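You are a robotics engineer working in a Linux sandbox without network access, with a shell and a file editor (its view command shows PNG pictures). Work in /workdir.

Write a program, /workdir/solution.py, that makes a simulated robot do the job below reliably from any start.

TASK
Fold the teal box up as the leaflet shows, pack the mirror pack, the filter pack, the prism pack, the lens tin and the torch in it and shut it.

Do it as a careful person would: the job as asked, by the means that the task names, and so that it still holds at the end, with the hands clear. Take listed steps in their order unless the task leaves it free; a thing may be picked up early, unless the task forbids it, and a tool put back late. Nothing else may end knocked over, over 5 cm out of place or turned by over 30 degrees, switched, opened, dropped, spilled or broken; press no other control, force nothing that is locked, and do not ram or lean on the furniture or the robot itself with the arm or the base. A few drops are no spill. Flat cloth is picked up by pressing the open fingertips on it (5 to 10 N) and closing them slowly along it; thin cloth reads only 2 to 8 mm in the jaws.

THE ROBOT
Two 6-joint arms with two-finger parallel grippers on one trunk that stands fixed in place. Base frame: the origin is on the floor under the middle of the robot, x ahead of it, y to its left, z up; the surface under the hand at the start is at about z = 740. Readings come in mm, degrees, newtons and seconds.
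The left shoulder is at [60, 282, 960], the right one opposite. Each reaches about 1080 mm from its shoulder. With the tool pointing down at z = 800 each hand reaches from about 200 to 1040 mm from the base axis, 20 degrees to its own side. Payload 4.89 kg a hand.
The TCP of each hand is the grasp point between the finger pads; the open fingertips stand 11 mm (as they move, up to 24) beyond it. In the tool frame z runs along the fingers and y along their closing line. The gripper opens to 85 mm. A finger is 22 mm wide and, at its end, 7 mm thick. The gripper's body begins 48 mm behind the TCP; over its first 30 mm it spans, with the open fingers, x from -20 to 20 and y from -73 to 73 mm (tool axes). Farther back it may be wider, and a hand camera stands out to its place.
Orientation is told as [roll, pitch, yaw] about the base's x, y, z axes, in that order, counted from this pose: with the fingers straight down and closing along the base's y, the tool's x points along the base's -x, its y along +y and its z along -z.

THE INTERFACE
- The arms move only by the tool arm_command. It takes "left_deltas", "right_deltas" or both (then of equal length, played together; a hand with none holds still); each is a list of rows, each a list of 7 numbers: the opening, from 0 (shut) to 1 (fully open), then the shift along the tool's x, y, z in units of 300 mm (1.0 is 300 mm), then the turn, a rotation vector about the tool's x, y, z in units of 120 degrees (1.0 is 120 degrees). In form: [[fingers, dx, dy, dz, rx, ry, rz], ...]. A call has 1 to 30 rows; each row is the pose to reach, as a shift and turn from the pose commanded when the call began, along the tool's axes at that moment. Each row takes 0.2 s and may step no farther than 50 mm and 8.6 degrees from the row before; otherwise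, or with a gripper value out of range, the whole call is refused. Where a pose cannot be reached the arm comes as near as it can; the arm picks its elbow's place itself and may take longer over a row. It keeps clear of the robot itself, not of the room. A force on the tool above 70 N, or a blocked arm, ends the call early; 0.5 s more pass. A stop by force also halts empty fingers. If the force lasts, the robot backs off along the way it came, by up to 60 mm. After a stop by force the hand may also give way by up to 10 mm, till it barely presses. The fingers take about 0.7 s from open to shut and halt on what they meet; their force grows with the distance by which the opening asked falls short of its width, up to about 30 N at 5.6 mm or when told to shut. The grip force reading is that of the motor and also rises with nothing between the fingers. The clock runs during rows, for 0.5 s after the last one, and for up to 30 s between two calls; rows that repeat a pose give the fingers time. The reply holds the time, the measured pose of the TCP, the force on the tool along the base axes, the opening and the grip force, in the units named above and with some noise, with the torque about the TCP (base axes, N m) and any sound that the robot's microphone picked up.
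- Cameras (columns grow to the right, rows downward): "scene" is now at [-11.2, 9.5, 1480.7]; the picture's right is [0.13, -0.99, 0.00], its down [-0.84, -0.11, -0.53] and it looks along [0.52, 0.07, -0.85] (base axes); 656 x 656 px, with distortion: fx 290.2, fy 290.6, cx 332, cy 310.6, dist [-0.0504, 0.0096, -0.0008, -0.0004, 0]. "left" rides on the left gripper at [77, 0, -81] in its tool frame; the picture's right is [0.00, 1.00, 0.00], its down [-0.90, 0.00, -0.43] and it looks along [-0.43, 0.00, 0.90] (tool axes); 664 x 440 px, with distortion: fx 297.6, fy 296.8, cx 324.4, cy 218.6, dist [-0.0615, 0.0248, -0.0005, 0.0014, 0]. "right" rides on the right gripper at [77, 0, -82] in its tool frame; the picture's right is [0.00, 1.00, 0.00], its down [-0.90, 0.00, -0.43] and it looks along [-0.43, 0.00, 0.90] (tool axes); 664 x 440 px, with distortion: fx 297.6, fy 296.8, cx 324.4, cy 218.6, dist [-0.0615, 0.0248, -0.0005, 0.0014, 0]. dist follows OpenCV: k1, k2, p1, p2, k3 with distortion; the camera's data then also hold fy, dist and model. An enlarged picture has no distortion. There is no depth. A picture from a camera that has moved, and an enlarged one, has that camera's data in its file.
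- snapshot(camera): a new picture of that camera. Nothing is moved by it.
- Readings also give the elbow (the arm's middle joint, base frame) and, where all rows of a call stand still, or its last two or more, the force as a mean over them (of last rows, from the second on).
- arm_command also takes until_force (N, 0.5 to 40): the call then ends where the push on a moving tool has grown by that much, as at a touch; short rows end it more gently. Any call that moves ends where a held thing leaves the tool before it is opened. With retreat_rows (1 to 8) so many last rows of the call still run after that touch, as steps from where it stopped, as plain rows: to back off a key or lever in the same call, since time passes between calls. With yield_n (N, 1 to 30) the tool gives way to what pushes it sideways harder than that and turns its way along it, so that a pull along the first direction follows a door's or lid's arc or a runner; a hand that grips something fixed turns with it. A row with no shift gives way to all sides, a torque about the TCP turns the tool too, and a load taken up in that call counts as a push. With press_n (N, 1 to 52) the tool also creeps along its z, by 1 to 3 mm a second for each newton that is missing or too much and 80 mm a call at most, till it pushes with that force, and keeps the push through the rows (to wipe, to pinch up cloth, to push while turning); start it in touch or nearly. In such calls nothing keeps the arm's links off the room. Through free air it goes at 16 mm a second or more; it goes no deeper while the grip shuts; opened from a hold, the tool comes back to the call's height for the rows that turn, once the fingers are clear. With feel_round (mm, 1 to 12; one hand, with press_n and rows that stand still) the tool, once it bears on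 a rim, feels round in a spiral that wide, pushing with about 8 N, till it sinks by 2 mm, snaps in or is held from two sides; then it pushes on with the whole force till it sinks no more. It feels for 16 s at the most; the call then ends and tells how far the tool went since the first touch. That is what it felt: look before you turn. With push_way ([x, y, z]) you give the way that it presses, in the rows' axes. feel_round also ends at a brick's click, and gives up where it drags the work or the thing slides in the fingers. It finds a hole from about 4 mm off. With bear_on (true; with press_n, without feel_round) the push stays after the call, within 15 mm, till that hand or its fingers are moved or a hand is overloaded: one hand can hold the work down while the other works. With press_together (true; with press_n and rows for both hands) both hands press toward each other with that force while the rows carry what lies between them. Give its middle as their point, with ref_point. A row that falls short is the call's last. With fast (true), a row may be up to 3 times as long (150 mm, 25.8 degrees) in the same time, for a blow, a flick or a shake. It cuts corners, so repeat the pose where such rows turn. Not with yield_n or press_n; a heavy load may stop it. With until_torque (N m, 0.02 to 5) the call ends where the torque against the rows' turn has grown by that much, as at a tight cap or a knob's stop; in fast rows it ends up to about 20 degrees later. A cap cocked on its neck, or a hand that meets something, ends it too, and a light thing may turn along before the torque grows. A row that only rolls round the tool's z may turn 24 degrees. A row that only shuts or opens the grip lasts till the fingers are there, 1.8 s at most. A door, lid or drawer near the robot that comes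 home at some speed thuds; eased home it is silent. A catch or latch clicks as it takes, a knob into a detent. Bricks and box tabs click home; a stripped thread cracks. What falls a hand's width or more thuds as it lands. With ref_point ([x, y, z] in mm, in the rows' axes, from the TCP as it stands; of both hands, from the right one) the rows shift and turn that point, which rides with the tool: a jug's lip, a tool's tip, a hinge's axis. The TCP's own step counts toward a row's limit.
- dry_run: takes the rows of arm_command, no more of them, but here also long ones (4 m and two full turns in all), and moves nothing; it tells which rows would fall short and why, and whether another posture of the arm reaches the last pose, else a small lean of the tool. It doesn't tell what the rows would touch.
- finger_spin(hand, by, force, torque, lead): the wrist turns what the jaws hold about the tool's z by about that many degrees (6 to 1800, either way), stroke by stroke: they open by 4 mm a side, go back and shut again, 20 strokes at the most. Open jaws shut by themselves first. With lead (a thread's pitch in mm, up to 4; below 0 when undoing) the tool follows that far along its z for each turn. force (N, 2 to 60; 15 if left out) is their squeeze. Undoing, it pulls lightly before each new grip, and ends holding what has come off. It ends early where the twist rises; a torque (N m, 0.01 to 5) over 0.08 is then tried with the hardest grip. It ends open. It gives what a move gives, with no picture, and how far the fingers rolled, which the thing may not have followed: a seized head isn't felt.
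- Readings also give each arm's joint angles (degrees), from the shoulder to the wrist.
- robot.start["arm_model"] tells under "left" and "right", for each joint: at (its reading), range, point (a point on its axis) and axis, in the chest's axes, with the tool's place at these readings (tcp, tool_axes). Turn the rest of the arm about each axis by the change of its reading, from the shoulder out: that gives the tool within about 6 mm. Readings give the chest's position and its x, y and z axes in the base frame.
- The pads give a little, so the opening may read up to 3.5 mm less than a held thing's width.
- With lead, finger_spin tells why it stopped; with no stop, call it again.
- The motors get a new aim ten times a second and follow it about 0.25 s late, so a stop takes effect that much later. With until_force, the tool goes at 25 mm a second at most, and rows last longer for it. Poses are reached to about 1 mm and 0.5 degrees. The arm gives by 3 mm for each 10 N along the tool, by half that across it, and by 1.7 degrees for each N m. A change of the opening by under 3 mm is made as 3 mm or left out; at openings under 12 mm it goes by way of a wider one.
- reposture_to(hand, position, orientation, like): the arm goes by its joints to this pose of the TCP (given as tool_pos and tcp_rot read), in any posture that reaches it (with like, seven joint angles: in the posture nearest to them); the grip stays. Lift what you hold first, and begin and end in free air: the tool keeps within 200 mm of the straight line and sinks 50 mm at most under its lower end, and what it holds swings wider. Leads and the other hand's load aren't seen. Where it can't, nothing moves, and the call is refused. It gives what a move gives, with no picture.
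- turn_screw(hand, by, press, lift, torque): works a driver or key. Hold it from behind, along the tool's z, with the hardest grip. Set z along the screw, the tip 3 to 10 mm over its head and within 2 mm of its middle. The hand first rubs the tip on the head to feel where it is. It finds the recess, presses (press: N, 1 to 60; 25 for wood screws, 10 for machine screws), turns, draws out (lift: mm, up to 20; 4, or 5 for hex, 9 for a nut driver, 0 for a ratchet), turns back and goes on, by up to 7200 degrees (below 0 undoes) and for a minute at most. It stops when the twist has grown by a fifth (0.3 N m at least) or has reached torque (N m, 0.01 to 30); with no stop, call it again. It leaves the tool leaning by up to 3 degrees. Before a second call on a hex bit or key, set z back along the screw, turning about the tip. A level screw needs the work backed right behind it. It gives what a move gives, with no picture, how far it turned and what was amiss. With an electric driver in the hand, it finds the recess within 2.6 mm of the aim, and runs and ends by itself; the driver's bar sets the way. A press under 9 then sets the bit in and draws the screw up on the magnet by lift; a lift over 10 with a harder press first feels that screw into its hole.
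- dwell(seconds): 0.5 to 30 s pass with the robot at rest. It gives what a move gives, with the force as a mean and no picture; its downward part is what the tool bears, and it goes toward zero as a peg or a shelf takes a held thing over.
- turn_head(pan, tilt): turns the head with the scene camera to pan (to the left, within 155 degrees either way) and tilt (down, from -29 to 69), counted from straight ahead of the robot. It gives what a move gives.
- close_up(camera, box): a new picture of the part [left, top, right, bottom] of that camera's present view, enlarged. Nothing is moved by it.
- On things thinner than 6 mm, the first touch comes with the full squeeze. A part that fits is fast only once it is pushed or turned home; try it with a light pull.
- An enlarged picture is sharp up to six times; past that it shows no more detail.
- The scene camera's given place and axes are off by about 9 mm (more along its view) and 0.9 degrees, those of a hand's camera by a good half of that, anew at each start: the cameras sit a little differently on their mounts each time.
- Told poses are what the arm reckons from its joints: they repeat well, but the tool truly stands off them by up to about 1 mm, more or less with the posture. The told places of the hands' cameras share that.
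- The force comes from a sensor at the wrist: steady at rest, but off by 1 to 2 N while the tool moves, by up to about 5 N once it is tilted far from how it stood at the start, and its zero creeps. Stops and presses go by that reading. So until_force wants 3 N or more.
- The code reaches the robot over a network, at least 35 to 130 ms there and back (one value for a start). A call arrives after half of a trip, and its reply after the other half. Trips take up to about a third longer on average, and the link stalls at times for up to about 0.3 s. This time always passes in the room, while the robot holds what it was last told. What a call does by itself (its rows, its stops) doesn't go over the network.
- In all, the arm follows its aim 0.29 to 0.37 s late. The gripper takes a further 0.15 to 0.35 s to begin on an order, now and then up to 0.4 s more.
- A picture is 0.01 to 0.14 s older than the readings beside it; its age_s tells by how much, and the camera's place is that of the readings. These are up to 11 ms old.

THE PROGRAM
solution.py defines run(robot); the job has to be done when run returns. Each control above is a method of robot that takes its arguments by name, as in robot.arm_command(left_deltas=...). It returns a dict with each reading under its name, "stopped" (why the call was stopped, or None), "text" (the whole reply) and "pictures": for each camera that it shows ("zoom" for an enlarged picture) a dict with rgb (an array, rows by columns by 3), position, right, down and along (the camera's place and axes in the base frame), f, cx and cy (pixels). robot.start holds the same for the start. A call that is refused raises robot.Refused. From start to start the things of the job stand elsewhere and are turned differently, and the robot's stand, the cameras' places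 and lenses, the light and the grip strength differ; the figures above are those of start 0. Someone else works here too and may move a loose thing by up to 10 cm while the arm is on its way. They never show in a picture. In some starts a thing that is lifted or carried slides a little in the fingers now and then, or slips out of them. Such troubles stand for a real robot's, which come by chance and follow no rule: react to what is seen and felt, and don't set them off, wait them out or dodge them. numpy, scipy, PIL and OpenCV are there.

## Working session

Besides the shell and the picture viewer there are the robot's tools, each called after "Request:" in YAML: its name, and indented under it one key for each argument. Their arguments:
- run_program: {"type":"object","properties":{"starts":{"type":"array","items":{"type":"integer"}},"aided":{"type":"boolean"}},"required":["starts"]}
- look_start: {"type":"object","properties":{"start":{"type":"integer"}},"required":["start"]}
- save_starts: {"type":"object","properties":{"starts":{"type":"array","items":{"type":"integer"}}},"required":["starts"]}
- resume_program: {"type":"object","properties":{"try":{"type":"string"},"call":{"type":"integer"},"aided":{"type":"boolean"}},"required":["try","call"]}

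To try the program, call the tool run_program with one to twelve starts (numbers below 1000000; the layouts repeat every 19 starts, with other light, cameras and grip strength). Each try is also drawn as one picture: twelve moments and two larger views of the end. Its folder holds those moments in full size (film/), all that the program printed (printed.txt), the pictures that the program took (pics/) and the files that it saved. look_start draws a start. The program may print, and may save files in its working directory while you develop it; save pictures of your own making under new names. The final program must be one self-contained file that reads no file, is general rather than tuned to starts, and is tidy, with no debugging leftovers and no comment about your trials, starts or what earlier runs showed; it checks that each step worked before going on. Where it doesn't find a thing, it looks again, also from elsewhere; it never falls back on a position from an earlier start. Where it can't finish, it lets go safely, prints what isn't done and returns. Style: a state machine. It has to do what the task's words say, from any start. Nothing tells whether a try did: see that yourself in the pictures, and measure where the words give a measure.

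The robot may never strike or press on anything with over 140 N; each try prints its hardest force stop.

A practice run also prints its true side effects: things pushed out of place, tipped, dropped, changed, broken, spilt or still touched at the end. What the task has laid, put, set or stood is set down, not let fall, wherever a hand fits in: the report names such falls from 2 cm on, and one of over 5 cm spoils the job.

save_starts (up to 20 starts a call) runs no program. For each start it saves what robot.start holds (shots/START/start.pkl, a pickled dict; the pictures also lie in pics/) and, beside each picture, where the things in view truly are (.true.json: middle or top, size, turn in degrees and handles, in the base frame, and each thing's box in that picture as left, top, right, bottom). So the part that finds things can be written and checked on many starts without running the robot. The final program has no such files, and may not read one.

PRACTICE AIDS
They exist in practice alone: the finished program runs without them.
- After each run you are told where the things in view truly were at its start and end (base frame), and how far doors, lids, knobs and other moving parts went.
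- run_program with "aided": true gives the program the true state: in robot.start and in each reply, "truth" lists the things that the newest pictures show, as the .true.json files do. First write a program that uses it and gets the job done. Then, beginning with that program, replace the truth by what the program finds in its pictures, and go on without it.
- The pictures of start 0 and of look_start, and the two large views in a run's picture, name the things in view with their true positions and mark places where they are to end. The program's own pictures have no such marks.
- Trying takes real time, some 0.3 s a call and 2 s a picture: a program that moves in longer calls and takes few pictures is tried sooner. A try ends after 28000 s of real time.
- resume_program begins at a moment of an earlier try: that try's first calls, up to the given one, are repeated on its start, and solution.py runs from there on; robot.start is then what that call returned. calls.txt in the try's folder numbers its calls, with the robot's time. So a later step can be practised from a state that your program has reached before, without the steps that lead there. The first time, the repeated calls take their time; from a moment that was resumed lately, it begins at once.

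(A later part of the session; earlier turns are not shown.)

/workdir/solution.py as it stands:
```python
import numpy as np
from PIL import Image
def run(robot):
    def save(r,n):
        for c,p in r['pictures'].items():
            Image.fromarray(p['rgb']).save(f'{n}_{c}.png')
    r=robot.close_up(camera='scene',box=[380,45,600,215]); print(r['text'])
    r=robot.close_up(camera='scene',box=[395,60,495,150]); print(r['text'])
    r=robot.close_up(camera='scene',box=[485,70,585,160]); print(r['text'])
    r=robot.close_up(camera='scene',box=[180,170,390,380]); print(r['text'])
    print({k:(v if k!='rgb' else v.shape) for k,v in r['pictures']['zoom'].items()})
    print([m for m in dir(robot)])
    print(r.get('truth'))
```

View /tmp/r.png

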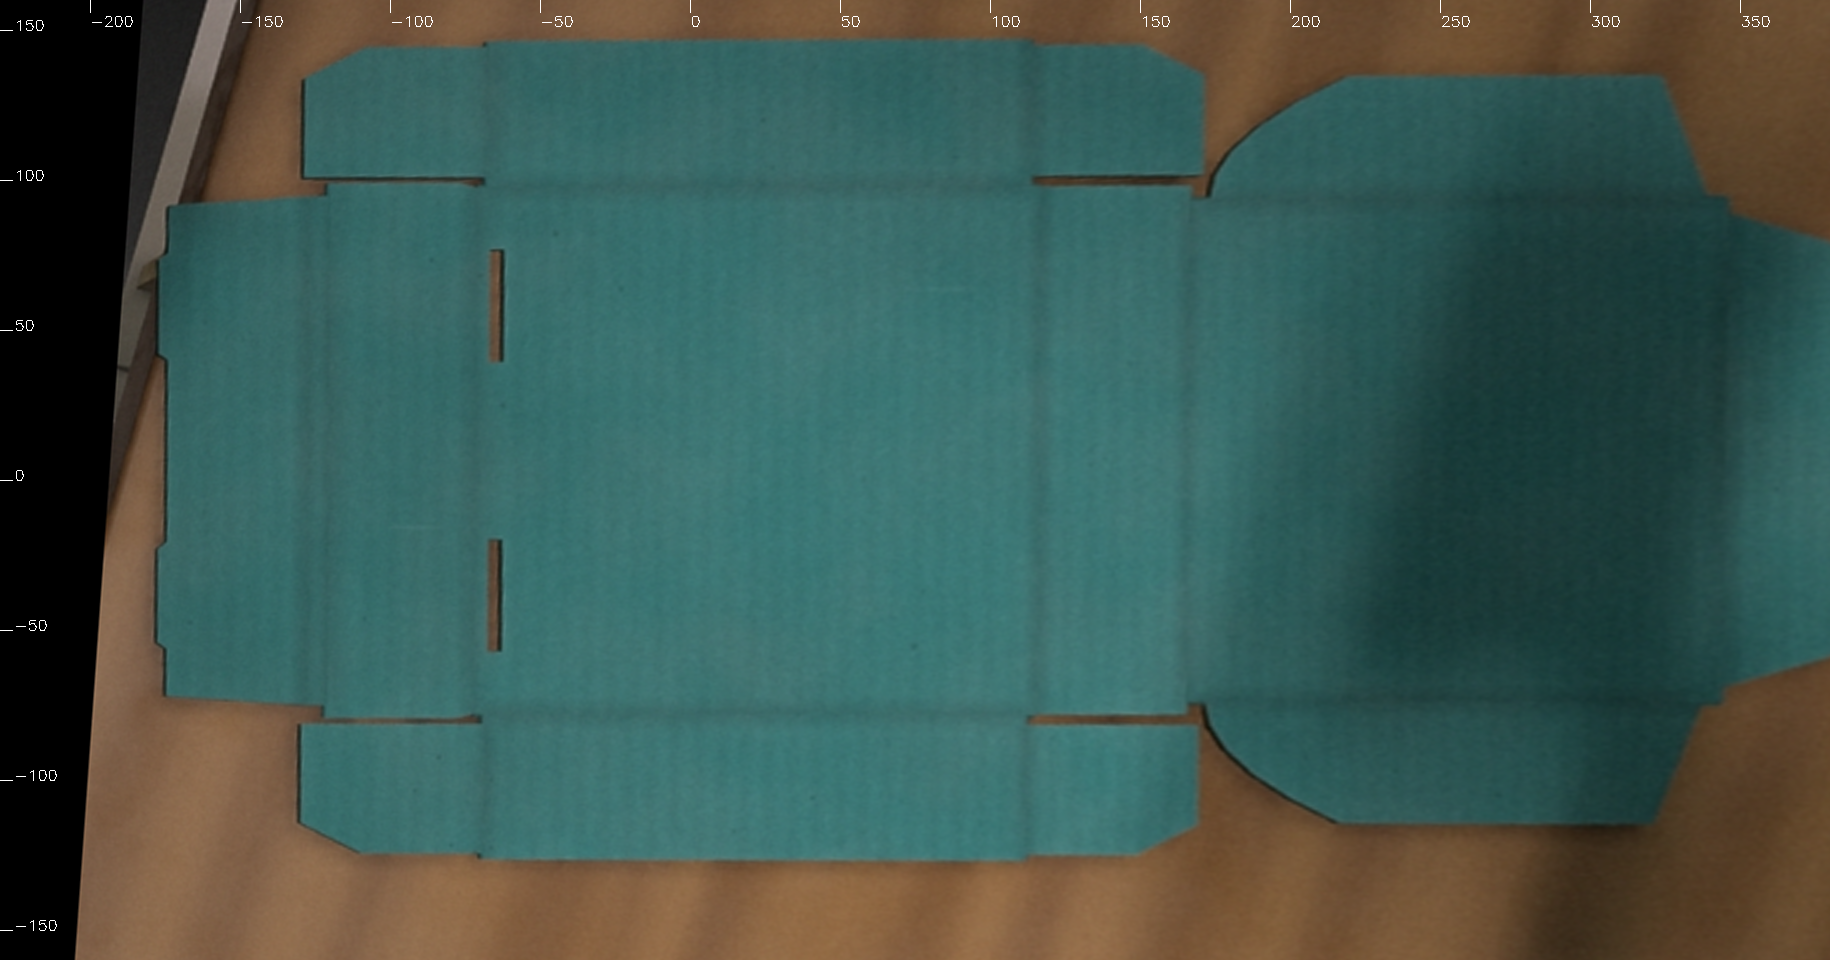

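```bash
cd /workdir; pip list 2>/dev/null | head -30; cat > dev/lib0.py <<'E'
import numpy as np, time
from scipy.spatial.transform import Rotation as Rot
from PIL import Image
np.set_printoptions(precision=1,suppress=True,linewidth=200)
R0=np.diag([-1.,1.,-1.])
def rz(d): return Rot.from_euler('z',d,degrees=True).as_matrix()
def ry(d): return Rot.from_euler('y',d,degrees=True).as_matrix()
def rx(d): return Rot.from_euler('x',d,degrees=True).as_matrix()
def from_rpy(r): return Rot.from_euler('xyz',r,degrees=True).as_matrix()@R0
def to_rpy(R): return Rot.from_matrix(R@R0.T).as_euler('xyz',degrees=True)
def V(*a): return np.array(a,float)
def proj(c,P):
    P=np.asarray(P,float); v=P-np.array(c['position'])
    z=v@np.array(c['along']); x=v@np.array(c['right'])/z; y=v@np.array(c['down'])/z
    if 'dist' in c:
        k1,k2,p1,p2,k3=c['dist']; r2=x*x+y*y; g=1+k1*r2+k2*r2*r2+k3*r2**3
        x,y=x*g+2*p1*x*y+p2*(r2+2*x*x), y*g+p1*(r2+2*y*y)+2*p2*x*y
    return np.stack([c['f']*x+c['cx'],c.get('fy',c['f'])*y+c['cy']],-1)
TIP=24.
class Bot:
    """poses are those of the shut fingertips' end (TCP + 24 along z)"""
    def __init__(s,robot):
        s.r=robot; s.last=robot.start; s.p={}; s.R={}; s.g={}; s.truth={}; s.n=0
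        s.scene=None
        for h in ('left','right'):
            s.sync(h); s.g[h]=min(1,s.last[h+'_opening']/85) if s.last[h+'_opening']>1 else 0
        s.note(robot.start)
    def note(s,r):
        if 'left_tool_pos' in r: s.last=r
        for t in r.get('truth') or []: s.truth[t['name']]=t
        return r
    def meas(s,h):
        R=from_rpy(s.last[h+'_tcp_rot']); return V(*s.last[h+'_tool_pos'])+R[:,2]*TIP,R
    def sync(s,h): s.p[h],s.R[h]=s.meas(h)
    def force(s,h): return V(*s.last[h+'_wrist_force'])
    def go(s,step=40,turn=8,hold=0,**kw):
        ways={h:kw.pop(h) for h in ('left','right') if h in kw}
        ways={h:(w if isinstance(w,list) else [w]) for h,w in ways.items()}
        n=max(len(w) for w in ways.values())
        cur={h:(s.p[h],s.R[h],s.g[h]) for h in ways}; rows={h:[] for h in ways}
        for i in range(n):
            nxt={}; k=1
            for h,w in ways.items():
                t=list(w[min(i,len(w)-1)])+[None,None]
                p,R,g=[cur[h][j] if t[j] is None else t[j] for j in range(3)]
                nxt[h]=(np.asarray(p,float),R,g)
                a=np.degrees(Rot.from_matrix(cur[h][1].T@R).magnitude())
                d=np.linalg.norm(p-cur[h][0])
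                k=max(k,int(np.ceil(d/step-1e-6)),int(np.ceil(a/turn-1e-6)))
            for h in ways:
                rv=Rot.from_matrix(cur[h][1].T@nxt[h][1]).as_rotvec()
                for j in range(1,k+1):
                    f=j/k
                    rows[h].append((cur[h][0]+(nxt[h][0]-cur[h][0])*f,cur[h][1]@Rot.from_rotvec(rv*f).as_matrix(),nxt[h][2]))
            cur=nxt
        for h in ways: rows[h]+=[rows[h][-1]]*hold
        N=len(next(iter(rows.values()))); i=0
        while i<N:
            j=min(N,i+(20 if turn else 30)); args=dict(kw)
            for h in ways:
                p0=s.p[h]-s.R[h][:,2]*TIP; R=s.R[h]
                args[h+'_deltas']=[[float(g),*map(float,R.T@(p-Q[:,2]*TIP-p0)/300),*map(float,np.degrees(Rot.from_matrix(R.T@Q).as_rotvec())/120)] for p,Q,g in rows[h][i:j]]
            r=s.note(s.r.arm_command(**args)); s.n+=1
            for h in ways: s.p[h],s.R[h],s.g[h]=rows[h][j-1]
            if r['stopped']:
                print('  STOP',r['stopped'])
                for h in ways: s.sync(h)
                return r
            for h in ways:
                e=np.linalg.norm(s.meas(h)[0]-s.p[h])
                if e>8 and 'press_n' not in kw: print('  SHORT',h,round(e,1),extra(r))
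            i=j
        x=extra(r)
        if x: print('  TEXT',x)
        return r
    def frame(s,c=None,a=None):
        if c is None:
            t=s.truth['teal box']; c=V(*t['centre'][:2],740); a=t['yaw']+90
            L=s.truth.get('teal box lid')
            if L and abs(L['now'])<3 and abs(s.truth['teal box back wall']['now'])<3:
                d=V(*L['centre'])-V(*t['centre']); a=np.degrees(np.arctan2(d[1],d[0]))
        s.c=c; s.a=a; s.B=rz(a)
    def P(s,u,v,w): return s.c+s.B@V(u,v,w)
    def O(s,yaw=0,lean=0,toward=0):
        """tool turned by yaw in the box frame, its body leaning by lean toward the box-frame heading toward"""
        return s.B@rz(toward)@ry(lean)@rz(-toward)@rz(yaw)@R0
    def show(s,tag=''):
        o=f'{tag} t={s.last["t"]:.1f}'
        for h in ('left','right'):
            o+=f' | {h[0]} {s.B.T@(s.meas(h)[0]-s.c)} F{s.B.T@s.force(h)} g{s.last[h+"_opening"]}'
        print(o)
    def angles(s,r):
        b=[t for t in r.get('truth',[]) if t['name']=='teal box']
        return ', '.join(f"{t['name'][9:]} {t['now']:.0f}" for t in sorted(r.get('truth',[]),key=lambda t:t['name']) if 'now' in t)+(f" | box {b[0]['centre']} {b[0]['yaw']} tilt {b[0]['tilt']}" if b else '')
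    def look(s,tag,at=(0,0,20),half=160):
        if s.scene is None:
            s.scene=s.r.start['pictures']['scene'] if 'scene' in s.r.start.get('pictures',{}) else s.r.snapshot(camera='scene')['pictures']['scene']
        P=s.P(*at); q=proj(s.scene,P); d=half*s.scene['f']/((P-s.scene['position'])@s.scene['along'])
        r=s.note(s.r.close_up(camera='scene',box=[int(q[0]-d),int(q[1]-d),int(q[0]+d),int(q[1]+d)]))
        Image.fromarray(r['pictures']['zoom']['rgb']).save(f'v_{tag}.png')
        print('LOOK',tag,s.angles(r))
    def snap(s,cam,tag):
        r=s.note(s.r.snapshot(camera=cam)); Image.fromarray(r['pictures'][cam]['rgb']).save(f'v_{tag}.png')
        print('SNAP',tag,s.angles(r)); return r['pictures'][cam]
KEYS=('t:','left_','right_','chest','head pan')
def extra(r): return ' / '.join(l for l in r['text'].split('\n') if l.strip() and not l.startswith(KEYS))
E
cat > dev/e1.py <<'E'
def run(robot):
    b=Bot(robot); b.frame(); print(b.c,b.a)
    t0=time.time()
    r=b.go(left=(b.P(0,150,100),b.O(),0),right=(b.P(0,-50,100),b.O(0,20,-90),0))
    print(r['text'],list(r['pictures']),time.time()-t0); print(b.angles(r))
    b.go(left=(b.P(0,150,12),),right=(b.P(0,-50,15),)); b.show('near')
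    r=b.go(left=(b.P(0,150,-6),),step=1,until_force=4); b.show('touch'); print(r['text'])
    zt=b.meas('left')[0][2]-740
    b.go(left=(b.P(0,150,zt+1.0),)); b.show('up')
    r=b.go(right=(b.P(0,-50,-6),),step=1,until_force=4); b.show('touch r')
    r=b.go(right=(b.p['right']-V(0,0,3),),step=1); b.show('press r')
    r=b.go(left=(b.P(0,135,zt+1.0),),step=0.5,until_force=4); b.show('edge')
    b.look('edge')
    q=b.B.T@(b.p['left']-b.c); rad=q[1]-86.5-7-0.3
    for a in [3,6,10,15,20,30,40]:
        b.go(left=(b.P(0,86.5+7+rad*np.cos(np.radians(a)),zt+1+rad*np.sin(np.radians(a))),),step=1,hold=2); b.show(f'a{a}')
    b.look('a40'); b.snap('left','l40')
    print(time.time()-t0)
E
cat dev/lib0.py dev/e1.py > solution.py
```

```text
(no output)
```

Request:
run_program:
  starts: [0]
  aided: true

```text
start 0: the program ran to its end; ended at 36 s after 18 calls; force stops 0; side effects: kit box is still touched; picture: runs/003_start0/film.png
truly, at the start (base frame, mm): teal box middle [476.0, 216.0, 741.0], turned -80.0 degrees; mirror pack middle [486.0, -93.0, 753.0], turned -90.0 degrees; teal box inside top [478.0, 216.0, 743.0], turned -80.0 degrees; filter pack middle [486.0, -183.0, 752.0], turned -90.0 degrees; prism pack middle [401.0, -93.0, 755.0], turned -90.0 degrees; lens tin middle [401.0, -183.0, 753.0], turned -90.0 degrees; torch middle [316.0, -137.0, 753.0], turned -90.0 degrees; blue cloth middle [611.0, -359.0, 766.0], its own corners [[733.0, -355.0, 745.0], [625.0, -395.0, 745.0], [490.0, -385.0, 764.0], [623.0, -365.0, 792.0]], 20% lying open; cream goods tray middle [401.0, -138.0, 746.0], turned -90.0 degrees; grey tray middle [635.0, -385.0, 752.0], turned 180.0 degrees; teal box lid middle [699.0, 254.0, 741.0], turned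 to 0.0 degrees (shut 90.0, open 0.0); teal box left lid wing middle [686.0, 353.0, 741.0], turned to 0.0 degrees (shut 90.0, open 0.0); teal box back wall middle [590.0, 235.0, 741.0], turned to -0.0 degrees (shut 90.0, open 0.0); teal box left back ear middle [571.0, 344.0, 741.0], turned to 0.0 degrees (shut 90.0, open 0.0); teal box right lid wing middle [719.0, 155.0, 741.0], turned to 0.0 degrees (shut 90.0, open 0.0); teal box lid flap middle [804.0, 271.0, 741.0], turned to 0.0 degrees (shut 90.0, open 0.0)
truly, at the end (base frame, mm): teal box middle [476.0, 216.0, 741.0], turned -80.0 degrees; mirror pack middle [486.0, -93.0, 753.0], turned -90.0 degrees; teal box inside top [478.0, 216.0, 743.0], turned -80.0 degrees; filter pack middle [486.0, -183.0, 752.0], turned -90.0 degrees; prism pack middle [401.0, -93.0, 755.0], turned -90.0 degrees; lens tin middle [401.0, -183.0, 753.0], turned -90.0 degrees; torch middle [316.0, -137.0, 753.0], turned -90.0 degrees; teal box left side middle [458.0, 325.0, 741.0], turned to -0.0 degrees (shut 90.0, open 0.0); teal box right side middle [494.0, 107.0, 742.0], turned to 0.0 degrees (shut 90.0, open 0.0); teal box left back ear middle [571.0, 344.0, 742.0], turned to 0.1 degrees (shut 90.0, open 0.0); teal box left front ear middle [342.0, 305.0, 742.0], turned to 0.0 degrees (shut 90.0, open 0.0); teal box right back ear middle [608.0, 126.0, 742.0], turned to 0.0 degrees (shut 90.0, open 0.0); teal box right front ear middle [379.0, 87.0, 742.0], turned to 0.0 degrees (shut 90.0, open 0.0); teal box front wall middle [362.0, 197.0, 741.0], turned to 0.0 degrees (shut 90.0, open 0.0); teal box back wall middle [590.0, 235.0, 741.0], turned to 0.0 degrees (shut 90.0, open 0.0); teal box wall top middle [335.0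, 192.0, 742.0], turned to -0.0 degrees (shut 90.0, open 0.0)
truly, parts that move: teal box lid turns from 90 (shut) to 0 (open) degrees: 0 at the start, 0 to 0 on the way, 0 at the end; teal box left lid wing turns from 90 (shut) to 0 (open) degrees: 0 at the start, 0 to 0 on the way, 0 at the end; teal box back wall turns from 90 (shut) to 0 (open) degrees: -0 at the start, -0 to -0 on the way, 0 at the end; teal box left back ear turns from 90 (shut) to 0 (open) degrees: 0 at the start, 0 to 0.1 on the way, 0.1 at the end; teal box right lid wing turns from 90 (shut) to 0 (open) degrees: 0 at the start, 0 to 0 on the way, 0 at the end; teal box lid flap turns from 90 (shut) to 0 (open) degrees: 0 at the start, 0 to 0 on the way, 0 at the end; teal box left side turns from 90 (shut) to 0 (open) degrees: 0 at the start, 0 to 0 on the way, -0 at the end; teal box right side turns from 90 (shut) to 0 (open) degrees: 0 at the start, 0 to 0 on the way, 0 at the end
t hand): the force on the tool changed by as much as was asked; the commanded pose now lies on the row's line, as far along as the tool got
touch r t=12.5 | l [ -0.1 149.9   0.9] F[-0.1 -0.2  0.2] g0.0 | r [ -0.  -50.    4.2] F[0.6 0.3 1.9] g0.0
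  TEXT right joints allow a turn about the tool's z of: [140.0, -200.0]
press r t=13.9 | l [ -0.2 149.8   1. ] F[-0.1 -0.2  0.1] g0.0 | r [ -0.1 -50.    3.6] F[-1.3 -0.4  6.5] g0.0
  STOP stopped in row 7 (left hand): the force on the tool changed by as much as was asked; the commanded pose now lies on the row's line, as far along as the tool got
edge t=20.6 | l [ -0.  137.9   2.5] F[-0.2  1.3  3.6] g0.0 | r [ -0.  -50.1   4.1] F[0.5 0.4 1.8] g0.0
LOOK edge back wall 0, front wall 0, left back ear 0, left front ear 0, left side -0, right back ear 0, right front ear 0, right side 0, wall top -0 | box [476.0, 216.0, 741.0] -80.0 tilt 0
  TEXT left joints allow a turn about the tool's z of: [170.0, -170.0]
a3 t=22.3 | l [ -0.  137.9   2.5] F[-0.2  1.1  3.5] g0.0 | r [ -0.  -50.1   4.1] F[0.6 0.5 2. ] g0.0
  TEXT left joints allow a turn about the tool's z of: [170.0, -170.0]
a6 t=24.0 | l [  0.1 138.1   3.9] F[ 0.   0.7 -0.1] g0.0 | r [ -0.  -50.1   4.1] F[0.2 0.2 2. ] g0.0
  TEXT left joints allow a turn about the tool's z of: [170.0, -170.0]
a10 t=25.9 | l [  0.  136.9   7. ] F[-0.   0.3 -0.4] g0.0 | r [ -0.  -50.1   4.1] F[0.2 0.1 2. ] g0.0
  TEXT left joints allow a turn about the tool's z of: [170.0, -170.0]
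a15 t=27.9 | l [ -0.3 137.   10.7] F[ 0.4  0.4 -0.4] g0.0 | r [ -0.  -50.1   4.1] F[ 0.2 -0.1  2. ] g0.0
  TEXT left joints allow a turn about the tool's z of: [170.0, -170.0]
a20 t=29.8 | l [ -0.5 135.9  13.9] F[ 0.2  0.5 -0.1] g0.0 | r [ -0.  -50.1   4.1] F[0.1 0.2 2. ] g0.0
  TEXT left joints allow a turn about the tool's z of: [170.0, -170.0]
a30 t=32.5 | l [  0.  132.7  21.6] F[ 0.   0.1 -0.6] g0.0 | r [ -0.  -50.1   4.1] F[0.2 0.1 1.8] g0.0
  TEXT left joints allow a turn about the tool's z of: [170.0, -170.0]
a40 t=35.2 | l [ -0.1 127.6  27.9] F[-0.2  0.5 -0.3] g0.0 | r [ -0.  -50.1   4.1] F[ 0.1 -0.   1.9] g0.0
LOOK a40 back wall 0, front wall 0, left back ear 0, left front ear 0, left side -0, right back ear 0, right front ear 0, right side 0, wall top -0 | box [476.0, 216.0, 741.0] -80.0 tilt 0
SNAP l40 back wall 0, front wall 0, left back ear 0, left front ear 0, left side -0, right back ear 0, right front ear 0, right side 0, wall top -0 | box [476.0, 216.0, 741.0] -80.0 tilt 0
25.257772207260132
```

```bash
cd /workdir; head -c 5000 runs/003_start0/printed.txt; ls runs/003_start0 runs/003_start0/pics; cat runs/003_start0/calls.txt
```

```text
[476. 216. 740.] 9.670518164924728
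  TEXT left joints allow a turn about the tool's z of: [170.0, -170.0] / right joints allow a turn about the tool's z of: [140.0, -200.0]
t: 3.1
left_tool_pos: [451.1, 363.8, 864.1]
left_tcp_rot: [0.2, 0.0, 9.5]
left_wrist_force: [0.0, 0.3, 0.4]
left_moment: [-0.05, 0.0, 0.0]
left_opening: 0.0
left_finger_force: 24.4
left_joint angles: [-11.5, -0.5, 0.0, 135.8, 135.3, 90.2, -2.0]
left_elbow: [58.0, 413.0, 1384.8]
right_tool_pos: [485.3, 158.5, 862.4]
right_tcp_rot: [20.0, -0.1, 9.6]
right_wrist_force: [0.3, 0.2, 0.3]
right_moment: [-0.02, 0.06, 0.02]
right_opening: 0.0
right_finger_force: 16.6
right_joint angles: [36.9, 34.2, 0.0, 93.2, 137.0, 72.4, 28.8]
right_elbow: [247.1, -271.0, 1310.9]
left joints allow a turn about the tool's z of: [170.0, -170.0]
right joints allow a turn about the tool's z of: [140.0, -200.0]
chest position: [0.2, 0.0, 960.0]
chest axes: [[1.0, 0.0001, 0.0], [-0.0001, 1.0, 0.0], [0.0, 0.0, 1.0]]
head pan, tilt: [7.2, 58.2] [] 1.5809271335601807
back wall -0, front wall -0, left back ear 0, left front ear -0, left side 0, right back ear 0, right front ear -0, right side 0, wall top -0 | box [476.0, 216.0, 741.0] -80.0 tilt 0
  TEXT left joints allow a turn about the tool's z of: [170.0, -170.0] / right joints allow a turn about the tool's z of: [140.0, -200.0]
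near t=4.4 | l [ -0.4 149.9  11.8] F[0.1 0.3 0.5] g0.0 | r [ -0.  -49.9  15.1] F[ 0.1 -0.3  0.4] g0.0
  STOP stopped in row 15 (left hand): the force on the tool changed by as much as was asked; the commanded pose now lies on the row's line, as far along as the tool got
touch t=8.1 | l [ -0.1 149.8  -0.2] F[ 0.3 -0.1  0.9] g0.0 | r [ -0.  -50.1  15. ] F[ 0.1 -0.3  0.3] g0.0
t: 8.1
left_tool_pos: [450.8, 363.6, 763.8]
left_tcp_rot: [0.2, 0.1, 9.5]
left_wrist_force: [0.3, 0.0, 0.9]
left_moment: [0.0, 0.02, 0.01]
left_opening: 0.0
left_finger_force: 23.8
left_joint angles: [-11.5, 16.5, 0.0, 140.8, 157.2, 90.2, -1.9]
left_elbow: [178.9, 436.9, 1368.1]
right_tool_pos: [485.7, 158.5, 777.5]
right_tcp_rot: [20.1, -0.1, 9.5]
right_wrist_force: [0.2, -0.3, 0.3]
right_moment: [0.03, 0.05, 0.0]
right_opening: 0.0
right_finger_force: 16.4
right_joint angles: [36.9, 42.0, 0.0, 95.3, 146.9, 72.3, 28.8]
right_elbow: [283.0, -243.8, 1276.2]
left joints allow a turn about the tool's z of: [170.0, -170.0]
chest position: [0.2, -0.1, 960.0]
chest axes: [[1.0, 0.0, 0.0], [0.0, 1.0, 0.0], [0.0, 0.0, 1.0]]
head pan, tilt: [7.2, 58.2]
stopped in row 15 (left hand): the force on the tool changed by as much as was asked; the commanded pose now lies on the row's line, as far along as the tool got
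  TEXT left joints allow a turn about the tool's z of: [170.0, -170.0]
up t=9.0 | l [ -0.2 149.9   0.9] F[ 0.1 -0.2  0.1] g0.0 | r [ -0.  -50.1  15. ] F[-0.2 -0.2  0.4] g0.0
  STOP stopped in row 15 (right hand): the force on the tool changed by as much as was asked; the commanded pose now lies on the row's line, as far along as the tool got
touch r t=12.5 | l [ -0.1 149.9   0.9] F[-0.1 -0.2  0.2] g0.0 | r [ -0.  -50.    4.2] F[0.6 0.3 1.9] g0.0
  TEXT right joints allow a turn about the tool's z of: [140.0, -200.0]
press r t=13.9 | l [ -0.2 149.8   1. ] F[-0.1 -0.2  0.1] g0.0 | r [ -0.1 -50.    3.6] F[-1.3 -0.4  6.5] g0.0
  STOP stopped in row 7 (left hand): the force on the tool changed by as much as was asked; the commanded pose now lies on the row's line, as far along as the tool got
edge t=20.6 | l [ -0.  137.9   2.5] F[-0.2  1.3  3.6] g0.0 | r [ -0.  -50.1   4.1] F[0.5 0.4 1.8] g0.0
LOOK edge back wall 0, front wall 0, left back ear 0, left front ear 0, left side -0, right back ear 0, right front ear 0, right side 0, wall top -0 | box [476.0, 216.0, 741.0] -80.0 tilt 0
  TEXT left joints allow a turn about the tool's z of: [170.0, -170.0]
a3 t=22.3 | l [ -0.  137.9   2.5] F[-0.2  1.1  3.5] g0.0 | r [ -0.  -50.1   4.1] F[0.6 0.5 2. ] g0.0
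  TEXT left joints allow a turn about the tool's z of: [170.0, -170.0]
a6 t=24.0 | l [  0.1 138.1   3.9] F[ 0.   0.7 -0.1] g0.0 | r [ -0.  -50.1   4.1] F[0.2 0.2 2. ] g0.0
  TEXT left joints allow a turn about the tool's z of: [170.0, -170.0]
a10 t=25.9 | l [  0.  136.9   7. ] F[-0.   0.3 -0.4] g0.0 | r [ -0.  -50.1   4.1] F[0.2 0.1 2. ] g0.0
  TEXT left joints allow a turn about the tool's z of: [170.0, -170.0]
a15 t=27.9 | l [ -0.3 137.   10.7] F[ 0.4  0.4 -0.4] g0.0 | r [ -0.  -50.1   4.1] F[ 0.2 -0.1  2. ] g0.0
  TEXT left joints allow a turn about the tool's z of: [170.0, -170.0]
a20 t=29.8 | l [ -0.5 135.9  13.9] F[ 0.2  0.5 -0.1] g0.0 | r [ -0.  -50.1   4.1] F[0.1 0.2 2. ] g0.0
  TEXT left joints allow a turn about the tool's z of: [170.0, -170.0]
a30 t=32.5 | l [  0.  132.7  21.6] F[ 0.   0.1 -0.6] g0.0 | r [ -0.  -50.1   4.1] F[0.2 0.1 1.8] g0.0
  TEXT left joints allow a turn about the tool's z of: [170.0, -170.0]
a40 t=35.2 | l [ -0.1 127.6  27.9] F[-0.2  0.5 -0.3] g0.0 | r [ -0.  -50.1   4.1] F[ 0.1 -0.   1.9] g0.0
LOOK a40 back wall 0, front wall 0, left back ear 0, left fruns/003_start0:
calls.txt
film
film.png
pics
printed.txt
solution.py
v_a40.png
v_edge.png
v_l40.png

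runs/003_start0/pics:
000_left.json
000_left.png
000_right.json
000_right.png
000_scene.json
000_scene.png
012_zoom.json
012_zoom.png
022_zoom.json
022_zoom.png
023_left.json
023_left.png
1 3.1 s arm_command
2 4.4 s arm_command
3 8.1 s arm_command
4 9.0 s arm_command
5 12.5 s arm_command
6 13.9 s arm_command
7 18.6 s arm_command
8 20.6 s arm_command
9 20.7 s close_up
10 22.3 s arm_command
11 24.0 s arm_command
12 25.9 s arm_command
13 27.9 s arm_command
14 29.8 s arm_command
15 32.5 s arm_command
16 35.2 s arm_command
17 35.3 s close_up
18 35.7 s snapshot
```

View /workdir/runs/003_start0/v_edge.png

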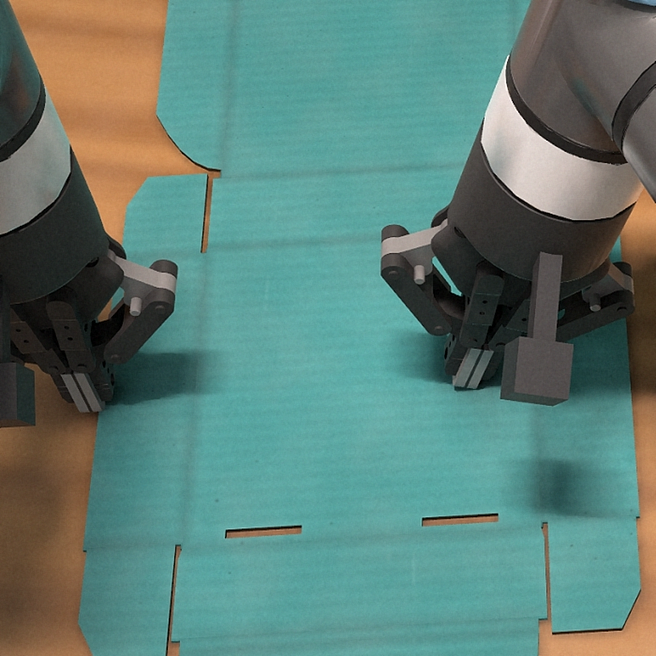

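```bash
cd /workdir; python3 - <<'E'
import re
s=open('dev/lib0.py').read()
s=s.replace("np.set_printoptions(","LOG=open('log.txt','w')\ndef print(*a): LOG.write(' '.join(str(x) for x in a)+'\\n'); LOG.flush()\nnp.set_printoptions(",1)
s=s.replace("KEYS=('t:','left_','right_','chest','head pan')","KEYS=('t:','left_','right_','chest','head pan','left joints allow','right joints allow')")
s=s.replace("print('  STOP',r['stopped'])","print('  STOP',r['stopped'][:110])")
open('dev/lib0.py','w').write(s)
E
cat > dev/e2.py <<'E'
def zoom(b,cam,P,half,tag):
    c=b.r.snapshot(camera=cam)['pictures'][cam]
    q=proj(c,P); d=half*c['f']/((P-c['position'])@c['along'])
    r=b.r.close_up(camera=cam,box=[int(q[0]-d),int(q[1]-d),int(q[0]+d),int(q[1]+d)])
    z=r['pictures']['zoom']
    Image.fromarray(z['rgb']).save(f'v_{tag}.png')
def run(robot):
    b=Bot(robot); b.frame()
    # side views of the left gripper by the right camera
    Rr=rx(90-25.5)@rz(90)@R0
    b.go(left=(V(500,200,1000),R0,0),right=(V(500,-200,1050),rz(90)@R0,1))
    b.go(right=(V(500,30,1040),Rr,1))
    zoom(b,'right',b.p['left']+V(0,0,70),110,'s0')
    zoom(b,'right',b.p['left']+V(0,0,20),45,'s1')
    b.go(left=(None,rz(90)@R0,0))
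    zoom(b,'right',b.p['left']+V(0,0,70),110,'s2')
    zoom(b,'right',b.p['left']+V(0,0,20),45,'s3')
    b.go(left=(None,None,1),hold=5)
    zoom(b,'right',b.p['left']+V(0,0,70),110,'s4')
    b.go(right=(V(500,-100,1050),R0,0),left=(None,R0,0))
    b.go(left=(b.P(0,160,100),b.O(90),0),right=(b.P(0,-50,100),b.O(0,20,-90),0))
    b.go(left=(b.P(0,150,12),),right=(b.P(0,-50,15),))
    b.go(left=(b.P(0,150,0.0),),right=(b.P(0,-50,0),),step=3,hold=2); b.show('down')
    for v in np.arange(148,142.9,-0.5):
        b.go(left=(b.P(0,v,0.0),),hold=2); b.show(f'v{v}'+b.angles(b.last)[-40:])
    for a in [2,4,6,10,15,20,30,40]:
        b.go(left=(b.P(0,86.5+11+46*np.cos(np.radians(a)),46*np.sin(np.radians(a))),),step=1,hold=2); b.show(f'a{a}'); print(b.angles(b.last))
    b.look('a40')
E
cat dev/lib0.py dev/e2.py > solution.py
```

```text
(no output)
```

Request:
run_program:
  starts: [0]
  aided: true

```text
start 0: the program ran to its end; ended at 55 s after 38 calls; force stops 0; side effects: kit box is still touched; picture: runs/004_start0/film.png
truly, at the start (base frame, mm): teal box middle [476.0, 216.0, 741.0], turned -80.0 degrees; mirror pack middle [486.0, -93.0, 753.0], turned -90.0 degrees; teal box inside top [478.0, 216.0, 743.0], turned -80.0 degrees; filter pack middle [486.0, -183.0, 752.0], turned -90.0 degrees; prism pack middle [401.0, -93.0, 755.0], turned -90.0 degrees; lens tin middle [401.0, -183.0, 753.0], turned -90.0 degrees; torch middle [316.0, -137.0, 753.0], turned -90.0 degrees; blue cloth middle [611.0, -359.0, 766.0], its own corners [[733.0, -355.0, 745.0], [625.0, -395.0, 745.0], [490.0, -385.0, 764.0], [623.0, -365.0, 792.0]], 20% lying open; cream goods tray middle [401.0, -138.0, 746.0], turned -90.0 degrees; grey tray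 middle [635.0, -385.0, 752.0], turned 180.0 degrees; teal box lid middle [699.0, 254.0, 741.0], turned to 0.0 degrees (shut 90.0, open 0.0); teal box left lid wing middle [686.0, 353.0, 741.0], turned to 0.0 degrees (shut 90.0, open 0.0); teal box back wall middle [590.0, 235.0, 741.0], turned to -0.0 degrees (shut 90.0, open 0.0); teal box left back ear middle [571.0, 344.0, 741.0], turned to 0.0 degrees (shut 90.0, open 0.0); teal box right lid wing middle [719.0, 155.0, 741.0], turned to 0.0 degrees (shut 90.0, open 0.0); teal box lid flap middle [804.0, 271.0, 741.0], turned to 0.0 degrees (shut 90.0, open 0.0)
truly, at the end (base frame, mm): teal box middle [477.0, 215.0, 741.0], turned -80.0 degrees; mirror pack middle [486.0, -93.0, 753.0], turned -90.0 degrees; teal box inside top [478.0, 215.0, 743.0], turned -80.0 degrees; filter pack middle [486.0, -183.0, 752.0], turned -90.0 degrees; prism pack middle [401.0, -93.0, 755.0], turned -90.0 degrees; lens tin middle [401.0, -183.0, 753.0], turned -90.0 degrees; torch middle [316.0, -137.0, 753.0], turned -90.0 degrees; teal box left side middle [458.0, 324.0, 742.0], turned to 1.3 degrees (shut 90.0, open 0.0); teal box right side middle [495.0, 106.0, 741.0], turned to 0.0 degrees (shut 90.0, open 0.0); teal box left back ear middle [572.0, 343.0, 742.0], turned to 0.0 degrees (shut 90.0, open 0.0); teal box right back ear middle [609.0, 125.0, 742.0], turned to 0.0 degrees (shut 90.0, open 0.0); teal box left front ear middle [342.0, 304.0, 742.0], turned to -0.0 degrees (shut 90.0, open 0.0); teal box right front ear middle [379.0, 87.0, 742.0], turned to 0.0 degrees (shut 90.0, open 0.0); teal box front wall middle [362.0, 196.0, 741.0], turned to 0.0 degrees (shut 90.0, open 0.0); teal box back wall middle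 [591.0, 234.0, 741.0], turned to 0.0 degrees (shut 90.0, open 0.0); teal box wall top middle [335.0, 191.0, 742.0], turned to -0.0 degrees (shut 90.0, open 0.0)
truly, parts that move: teal box lid turns from 90 (shut) to 0 (open) degrees: 0 at the start, 0 to 0 on the way, 0 at the end; teal box left lid wing turns from 90 (shut) to 0 (open) degrees: 0 at the start, 0 to 0 on the way, 0 at the end; teal box back wall turns from 90 (shut) to 0 (open) degrees: -0 at the start, -0 to -0 on the way, 0 at the end; teal box left back ear turns from 90 (shut) to 0 (open) degrees: 0 at the start, 0 to 0 on the way, 0 at the end; teal box right lid wing turns from 90 (shut) to 0 (open) degrees: 0 at the start, 0 to 0 on the way, 0 at the end; teal box lid flap turns from 90 (shut) to 0 (open) degrees: 0 at the start, 0 to 0 on the way, 0 at the end; teal box right side turns from 90 (shut) to 0 (open) degrees: 0 at the start, 0 to 0 on the way, 0 at the end; teal box right back ear turns from 90 (shut) to 0 (open) degrees: 0 at the start, 0 to 0 on the way, 0 at the end
```

```bash
cd /workdir; cat > dev/mont.py <<'E'
import sys,glob,os
from PIL import Image, ImageDraw
run=sorted(glob.glob('/workdir/runs/*'))[-1] if sys.argv[1]=='last' else glob.glob(f'/workdir/runs/{sys.argv[1]}*')[0]
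size=int(sys.argv[2]); cols=int(sys.argv[3])
fs=[f'{run}/v_{t}.png' for t in sys.argv[4:]] or sorted(glob.glob(run+'/v_*.png'),key=os.path.getmtime)
fs=[f for f in fs if os.path.exists(f)]
W=Image.new('RGB',(size*min(cols,len(fs)),size*((len(fs)+cols-1)//cols)))
for i,f in enumerate(fs):
    im=Image.open(f); k=size/max(im.size); im=im.resize((int(im.size[0]*k),int(im.size[1]*k)),Image.LANCZOS)
    ImageDraw.Draw(im).text((4,4),os.path.basename(f)[2:-4],fill=(255,255,0))
    W.paste(im,((i%cols)*size,(i//cols)*size))
W.save('/tmp/m.png'); print(run,len(fs))
E
cat $(ls -d runs/* | tail -1)/log.txt; python3 dev/mont.py last 500 3 s0 s1 s2 s3 s4 a40
```

```text
down t=24.1 | l [  0.2 149.5   0.2] F[ 0.1 -0.1  0.3] g0.0 | r [ -0.6 -50.6   3.3] F[-1.6 -1.   8.7] g0.0
v148.0| box [476.0, 216.0, 741.0] -80.0 tilt 0 t=25.4 | l [  0.  147.6   0.2] F[ 0.3 -0.1  0. ] g0.0 | r [ -0.7 -50.6   3.3] F[-1.8 -1.4  8.7] g0.0
v147.5| box [476.0, 216.0, 741.0] -80.0 tilt 0 t=26.8 | l [  0.  147.6   0.2] F[0.4 0.2 0. ] g0.0 | r [ -0.7 -50.6   3.3] F[-1.7 -0.9  9.1] g0.0
v147.0| box [476.0, 216.0, 741.0] -80.0 tilt 0 t=28.1 | l [ -0.3 146.3   0.1] F[-0.   0.4 -0.1] g0.0 | r [ -0.7 -50.6   3.3] F[-1.8 -1.3  8.5] g0.0
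v146.5| box [476.0, 216.0, 741.0] -80.0 tilt 0 t=29.4 | l [ -0.3 146.4   0.1] F[0.2 0.4 0.1] g0.0 | r [ -0.7 -50.6   3.3] F[-1.5 -1.1  8.7] g0.0
v146.0| box [476.0, 216.0, 741.0] -80.0 tilt 0 t=30.7 | l [ -0.2 145.8   0.3] F[0.3 2.1 0. ] g0.0 | r [ -0.6 -50.5   3.3] F[-1.5 -0.9  9. ] g0.0
v145.5| box [476.0, 216.0, 741.0] -80.0 tilt 0 t=32.0 | l [ -0.2 145.8   0.3] F[0.3 2.2 0.2] g0.0 | r [ -0.5 -50.5   3.3] F[-1.5 -1.3  8.6] g0.0
v145.0| box [476.0, 216.0, 741.0] -80.0 tilt 0 t=33.4 | l [ -0.2 145.7   0. ] F[0.  4.5 1.6] g0.0 | r [ -0.5 -50.5   3.3] F[-1.5 -1.3  8.6] g0.0
v144.5| box [476.0, 216.0, 741.0] -80.0 tilt 0 t=34.7 | l [ -0.2 145.7   0. ] F[0.3 4.1 1.8] g0.0 | r [ -0.6 -50.6   3.3] F[-1.4 -1.3  8.6] g0.0
v144.0| box [476.0, 215.0, 741.0] -80.0 tilt 0 t=36.0 | l [ -0.3 145.    0.2] F[0.7 5.9 0.1] g0.0 | r [ -0.4 -51.    3.3] F[-1.3 -2.4  8.3] g0.0
v143.5| box [476.0, 215.0, 741.0] -80.0 tilt 0 t=37.3 | l [ -0.3 144.9   0.2] F[0.7 5.8 0.1] g0.0 | r [ -0.4 -51.    3.3] F[-1.3 -2.4  8.3] g0.0
v143.0| box [477.0, 215.0, 741.0] -80.0 tilt 0 t=38.7 | l [ -0.  144.5   0.2] F[1.  7.1 0.2] g0.0 | r [ -0.3 -51.2   3.1] F[-1.1 -3.4  8.4] g0.0
a2 t=40.2 | l [ -0.1 144.6   1.1] F[ 1.2  4.7 -0.1] g0.0 | r [ -0.3 -51.3   3.1] F[-0.9 -3.9  8.4] g0.0
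back wall 0, front wall 0, left back ear 0, left front ear 0, left side 1, right back ear 0, right front ear 0, right side 0, wall top -0 | box [477.0, 215.0, 741.0] -80.0 tilt 0
a4 t=41.7 | l [ -0.4 144.5   3. ] F[ 0.6  4.4 -1.2] g0.0 | r [ -0.2 -51.2   3.1] F[-1.  -3.6  8.6] g0.0
back wall 0, front wall 0, left back ear 0, left front ear -0, left side 3, right back ear 0, right front ear 0, right side 0, wall top -0 | box [477.0, 215.0, 741.0] -80.0 tilt 0
a6 t=43.2 | l [  0.1 143.3   4.8] F[-0.4  0.3 -0.3] g0.0 | r [ -0.2 -51.2   3.1] F[-1.  -3.3  8.4] g0.0
back wall 0, front wall 0, left back ear 0, left front ear -0, left side 1, right back ear 0, right front ear 0, right side 0, wall top -0 | box [477.0, 215.0, 741.0] -80.0 tilt 0
a10 t=45.1 | l [ -0.1 142.8   8. ] F[-0.4  0.3 -0.4] g0.0 | r [ -0.2 -51.2   3.1] F[-1.  -3.4  8.7] g0.0
back wall 0, front wall 0, left back ear 0, left front ear -0, left side 1, right back ear 0, right front ear 0, right side 0, wall top -0 | box [477.0, 215.0, 741.0] -80.0 tilt 0
a15 t=47.3 | l [  0.  141.6  11.8] F[ 0.1  0.3 -0.1] g0.0 | r [ -0.2 -51.    3.1] F[-0.6 -2.8  8.6] g0.0
back wall 0, front wall 0, left back ear 0, left front ear -0, left side 1, right back ear 0, right front ear 0, right side 0, wall top -0 | box [477.0, 215.0, 741.0] -80.0 tilt 0
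a20 t=49.4 | l [ -0.2 140.4  15.8] F[ 0.1  0.9 -0.2] g0.0 | r [ -0.2 -50.9   3.1] F[-0.5 -3.   8.4] g0.0
back wall 0, front wall 0, left back ear 0, left front ear -0, left side 1, right back ear 0, right front ear 0, right side 0, wall top -0 | box [477.0, 215.0, 741.0] -80.0 tilt 0
a30 t=52.3 | l [  0.1 137.5  23.2] F[ 0.   0.  -0.2] g0.0 | r [ -0.2 -50.9   3.1] F[-0.5 -2.7  8.3] g0.0
back wall 0, front wall 0, left back ear 0, left front ear -0, left side 1, right back ear 0, right front ear 0, right side 0, wall top -0 | box [477.0, 215.0, 741.0] -80.0 tilt 0
a40 t=55.2 | l [ -0.5 132.9  29.6] F[-0.2  0.6 -0.5] g0.0 | r [ -0.2 -50.8   3.1] F[-0.4 -2.3  8.2] g0.0
back wall 0, front wall 0, left back ear 0, left front ear -0, left side 1, right back ear 0, right front ear 0, right side 0, wall top -0 | box [477.0, 215.0, 741.0] -80.0 tilt 0
LOOK a40 back wall 0, front wall 0, left back ear 0, left front ear -0, left side 1, right back ear 0, right front ear 0, right side 0, wall top -0 | box [477.0, 215.0, 741.0] -80.0 tilt 0
/workdir/runs/004_start0 6
```

View /tmp/m.png

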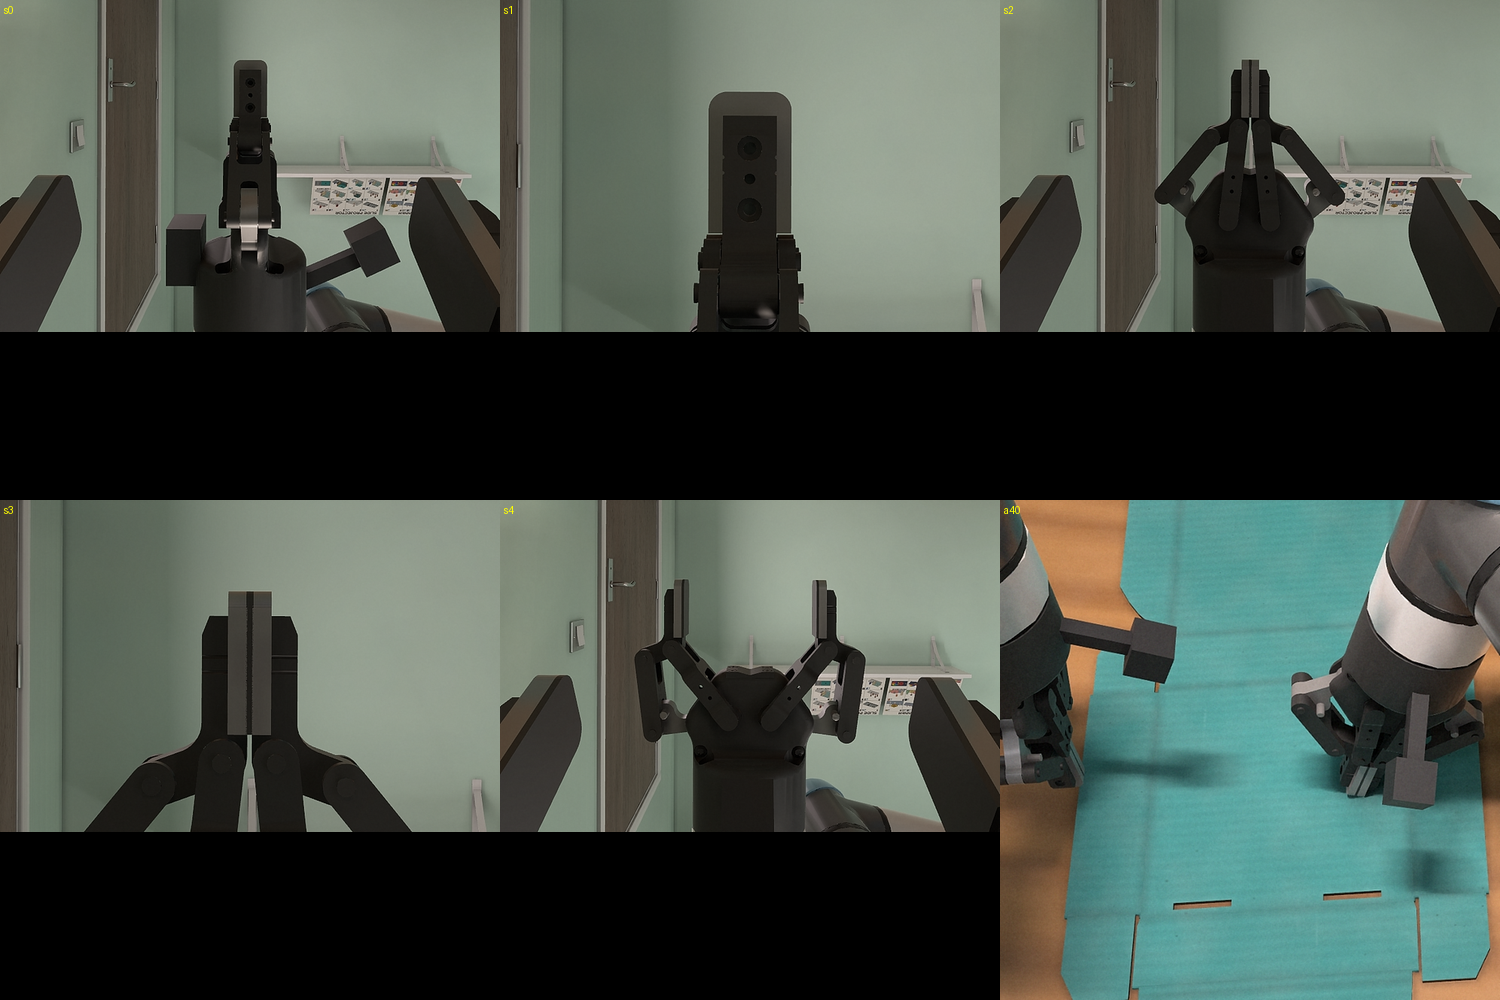

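```bash
cd /workdir; python3 - <<'E'
s=open('dev/lib0.py').read()
s=s.replace("    def show(s,tag=''):\n        o=f'{tag} t={s.last[\"t\"]:.1f}'","    def ang(s,*names):\n        d={t['name'][9:]:t['now'] for t in s.last.get('truth',[]) if 'now' in t}\n        return ' '.join(f'{n}={d.get(n)}' for n in names)\n    def show(s,tag='',*names):\n        o=f'{tag} t={s.last[\"t\"]:.1f} '+s.ang(*names)")
s=s.replace("""o+=f' | {h[0]} {s.B.T@(s.meas(h)[0]-s.c)} F{s.B.T@s.force(h)} g{s.last[h+"_opening"]}'""","""o+=f' | {h[0]} '+fm(s.B.T@(s.meas(h)[0]-s.c))+' F '+fm(s.B.T@s.force(h))+(f' g{s.last[h+"_opening"]}' if s.g[h] or s.last[h+"_opening"] else '')""")
s+="def fm(v): return ','.join(f'{x:.1f}' for x in v)\n"
open('dev/lib0.py','w').write(s)
E
cat > dev/e3.py <<'E'
def run(robot):
    b=Bot(robot); b.frame()
    b.go(left=(b.P(0,160,100),b.O(90),0),right=(b.P(0,-50,100),b.O(0,20,-90),0))
    b.go(left=(b.P(0,150,12),),right=(b.P(0,-50,15),))
    b.go(left=(b.P(0,150,-0.3),),right=(b.P(0,-50,-5),),step=3,hold=2); b.show('down')
    b.go(left=(b.P(0,142.5,-0.3),),step=1,hold=2); b.show('push','left side')
    S='left side'
    for a in [4,8,12,16,20,30,40,50]:
        b.go(left=(b.P(0,86.5+11+48.5*np.cos(np.radians(a))-3.5+1.4*np.sin(np.radians(a)),48*np.sin(np.radians(a))),),step=1,hold=2); b.show(f'a{a}',S)
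    b.look('a50')
    b.go(left=(b.P(0,170,40),),hold=2); b.show('free',S)
    for k in range(3):
        b.note(robot.dwell(seconds=5)); b.show('wait',S)
E
cat dev/lib0.py dev/e3.py > solution.py
```

```text
(no output)
```

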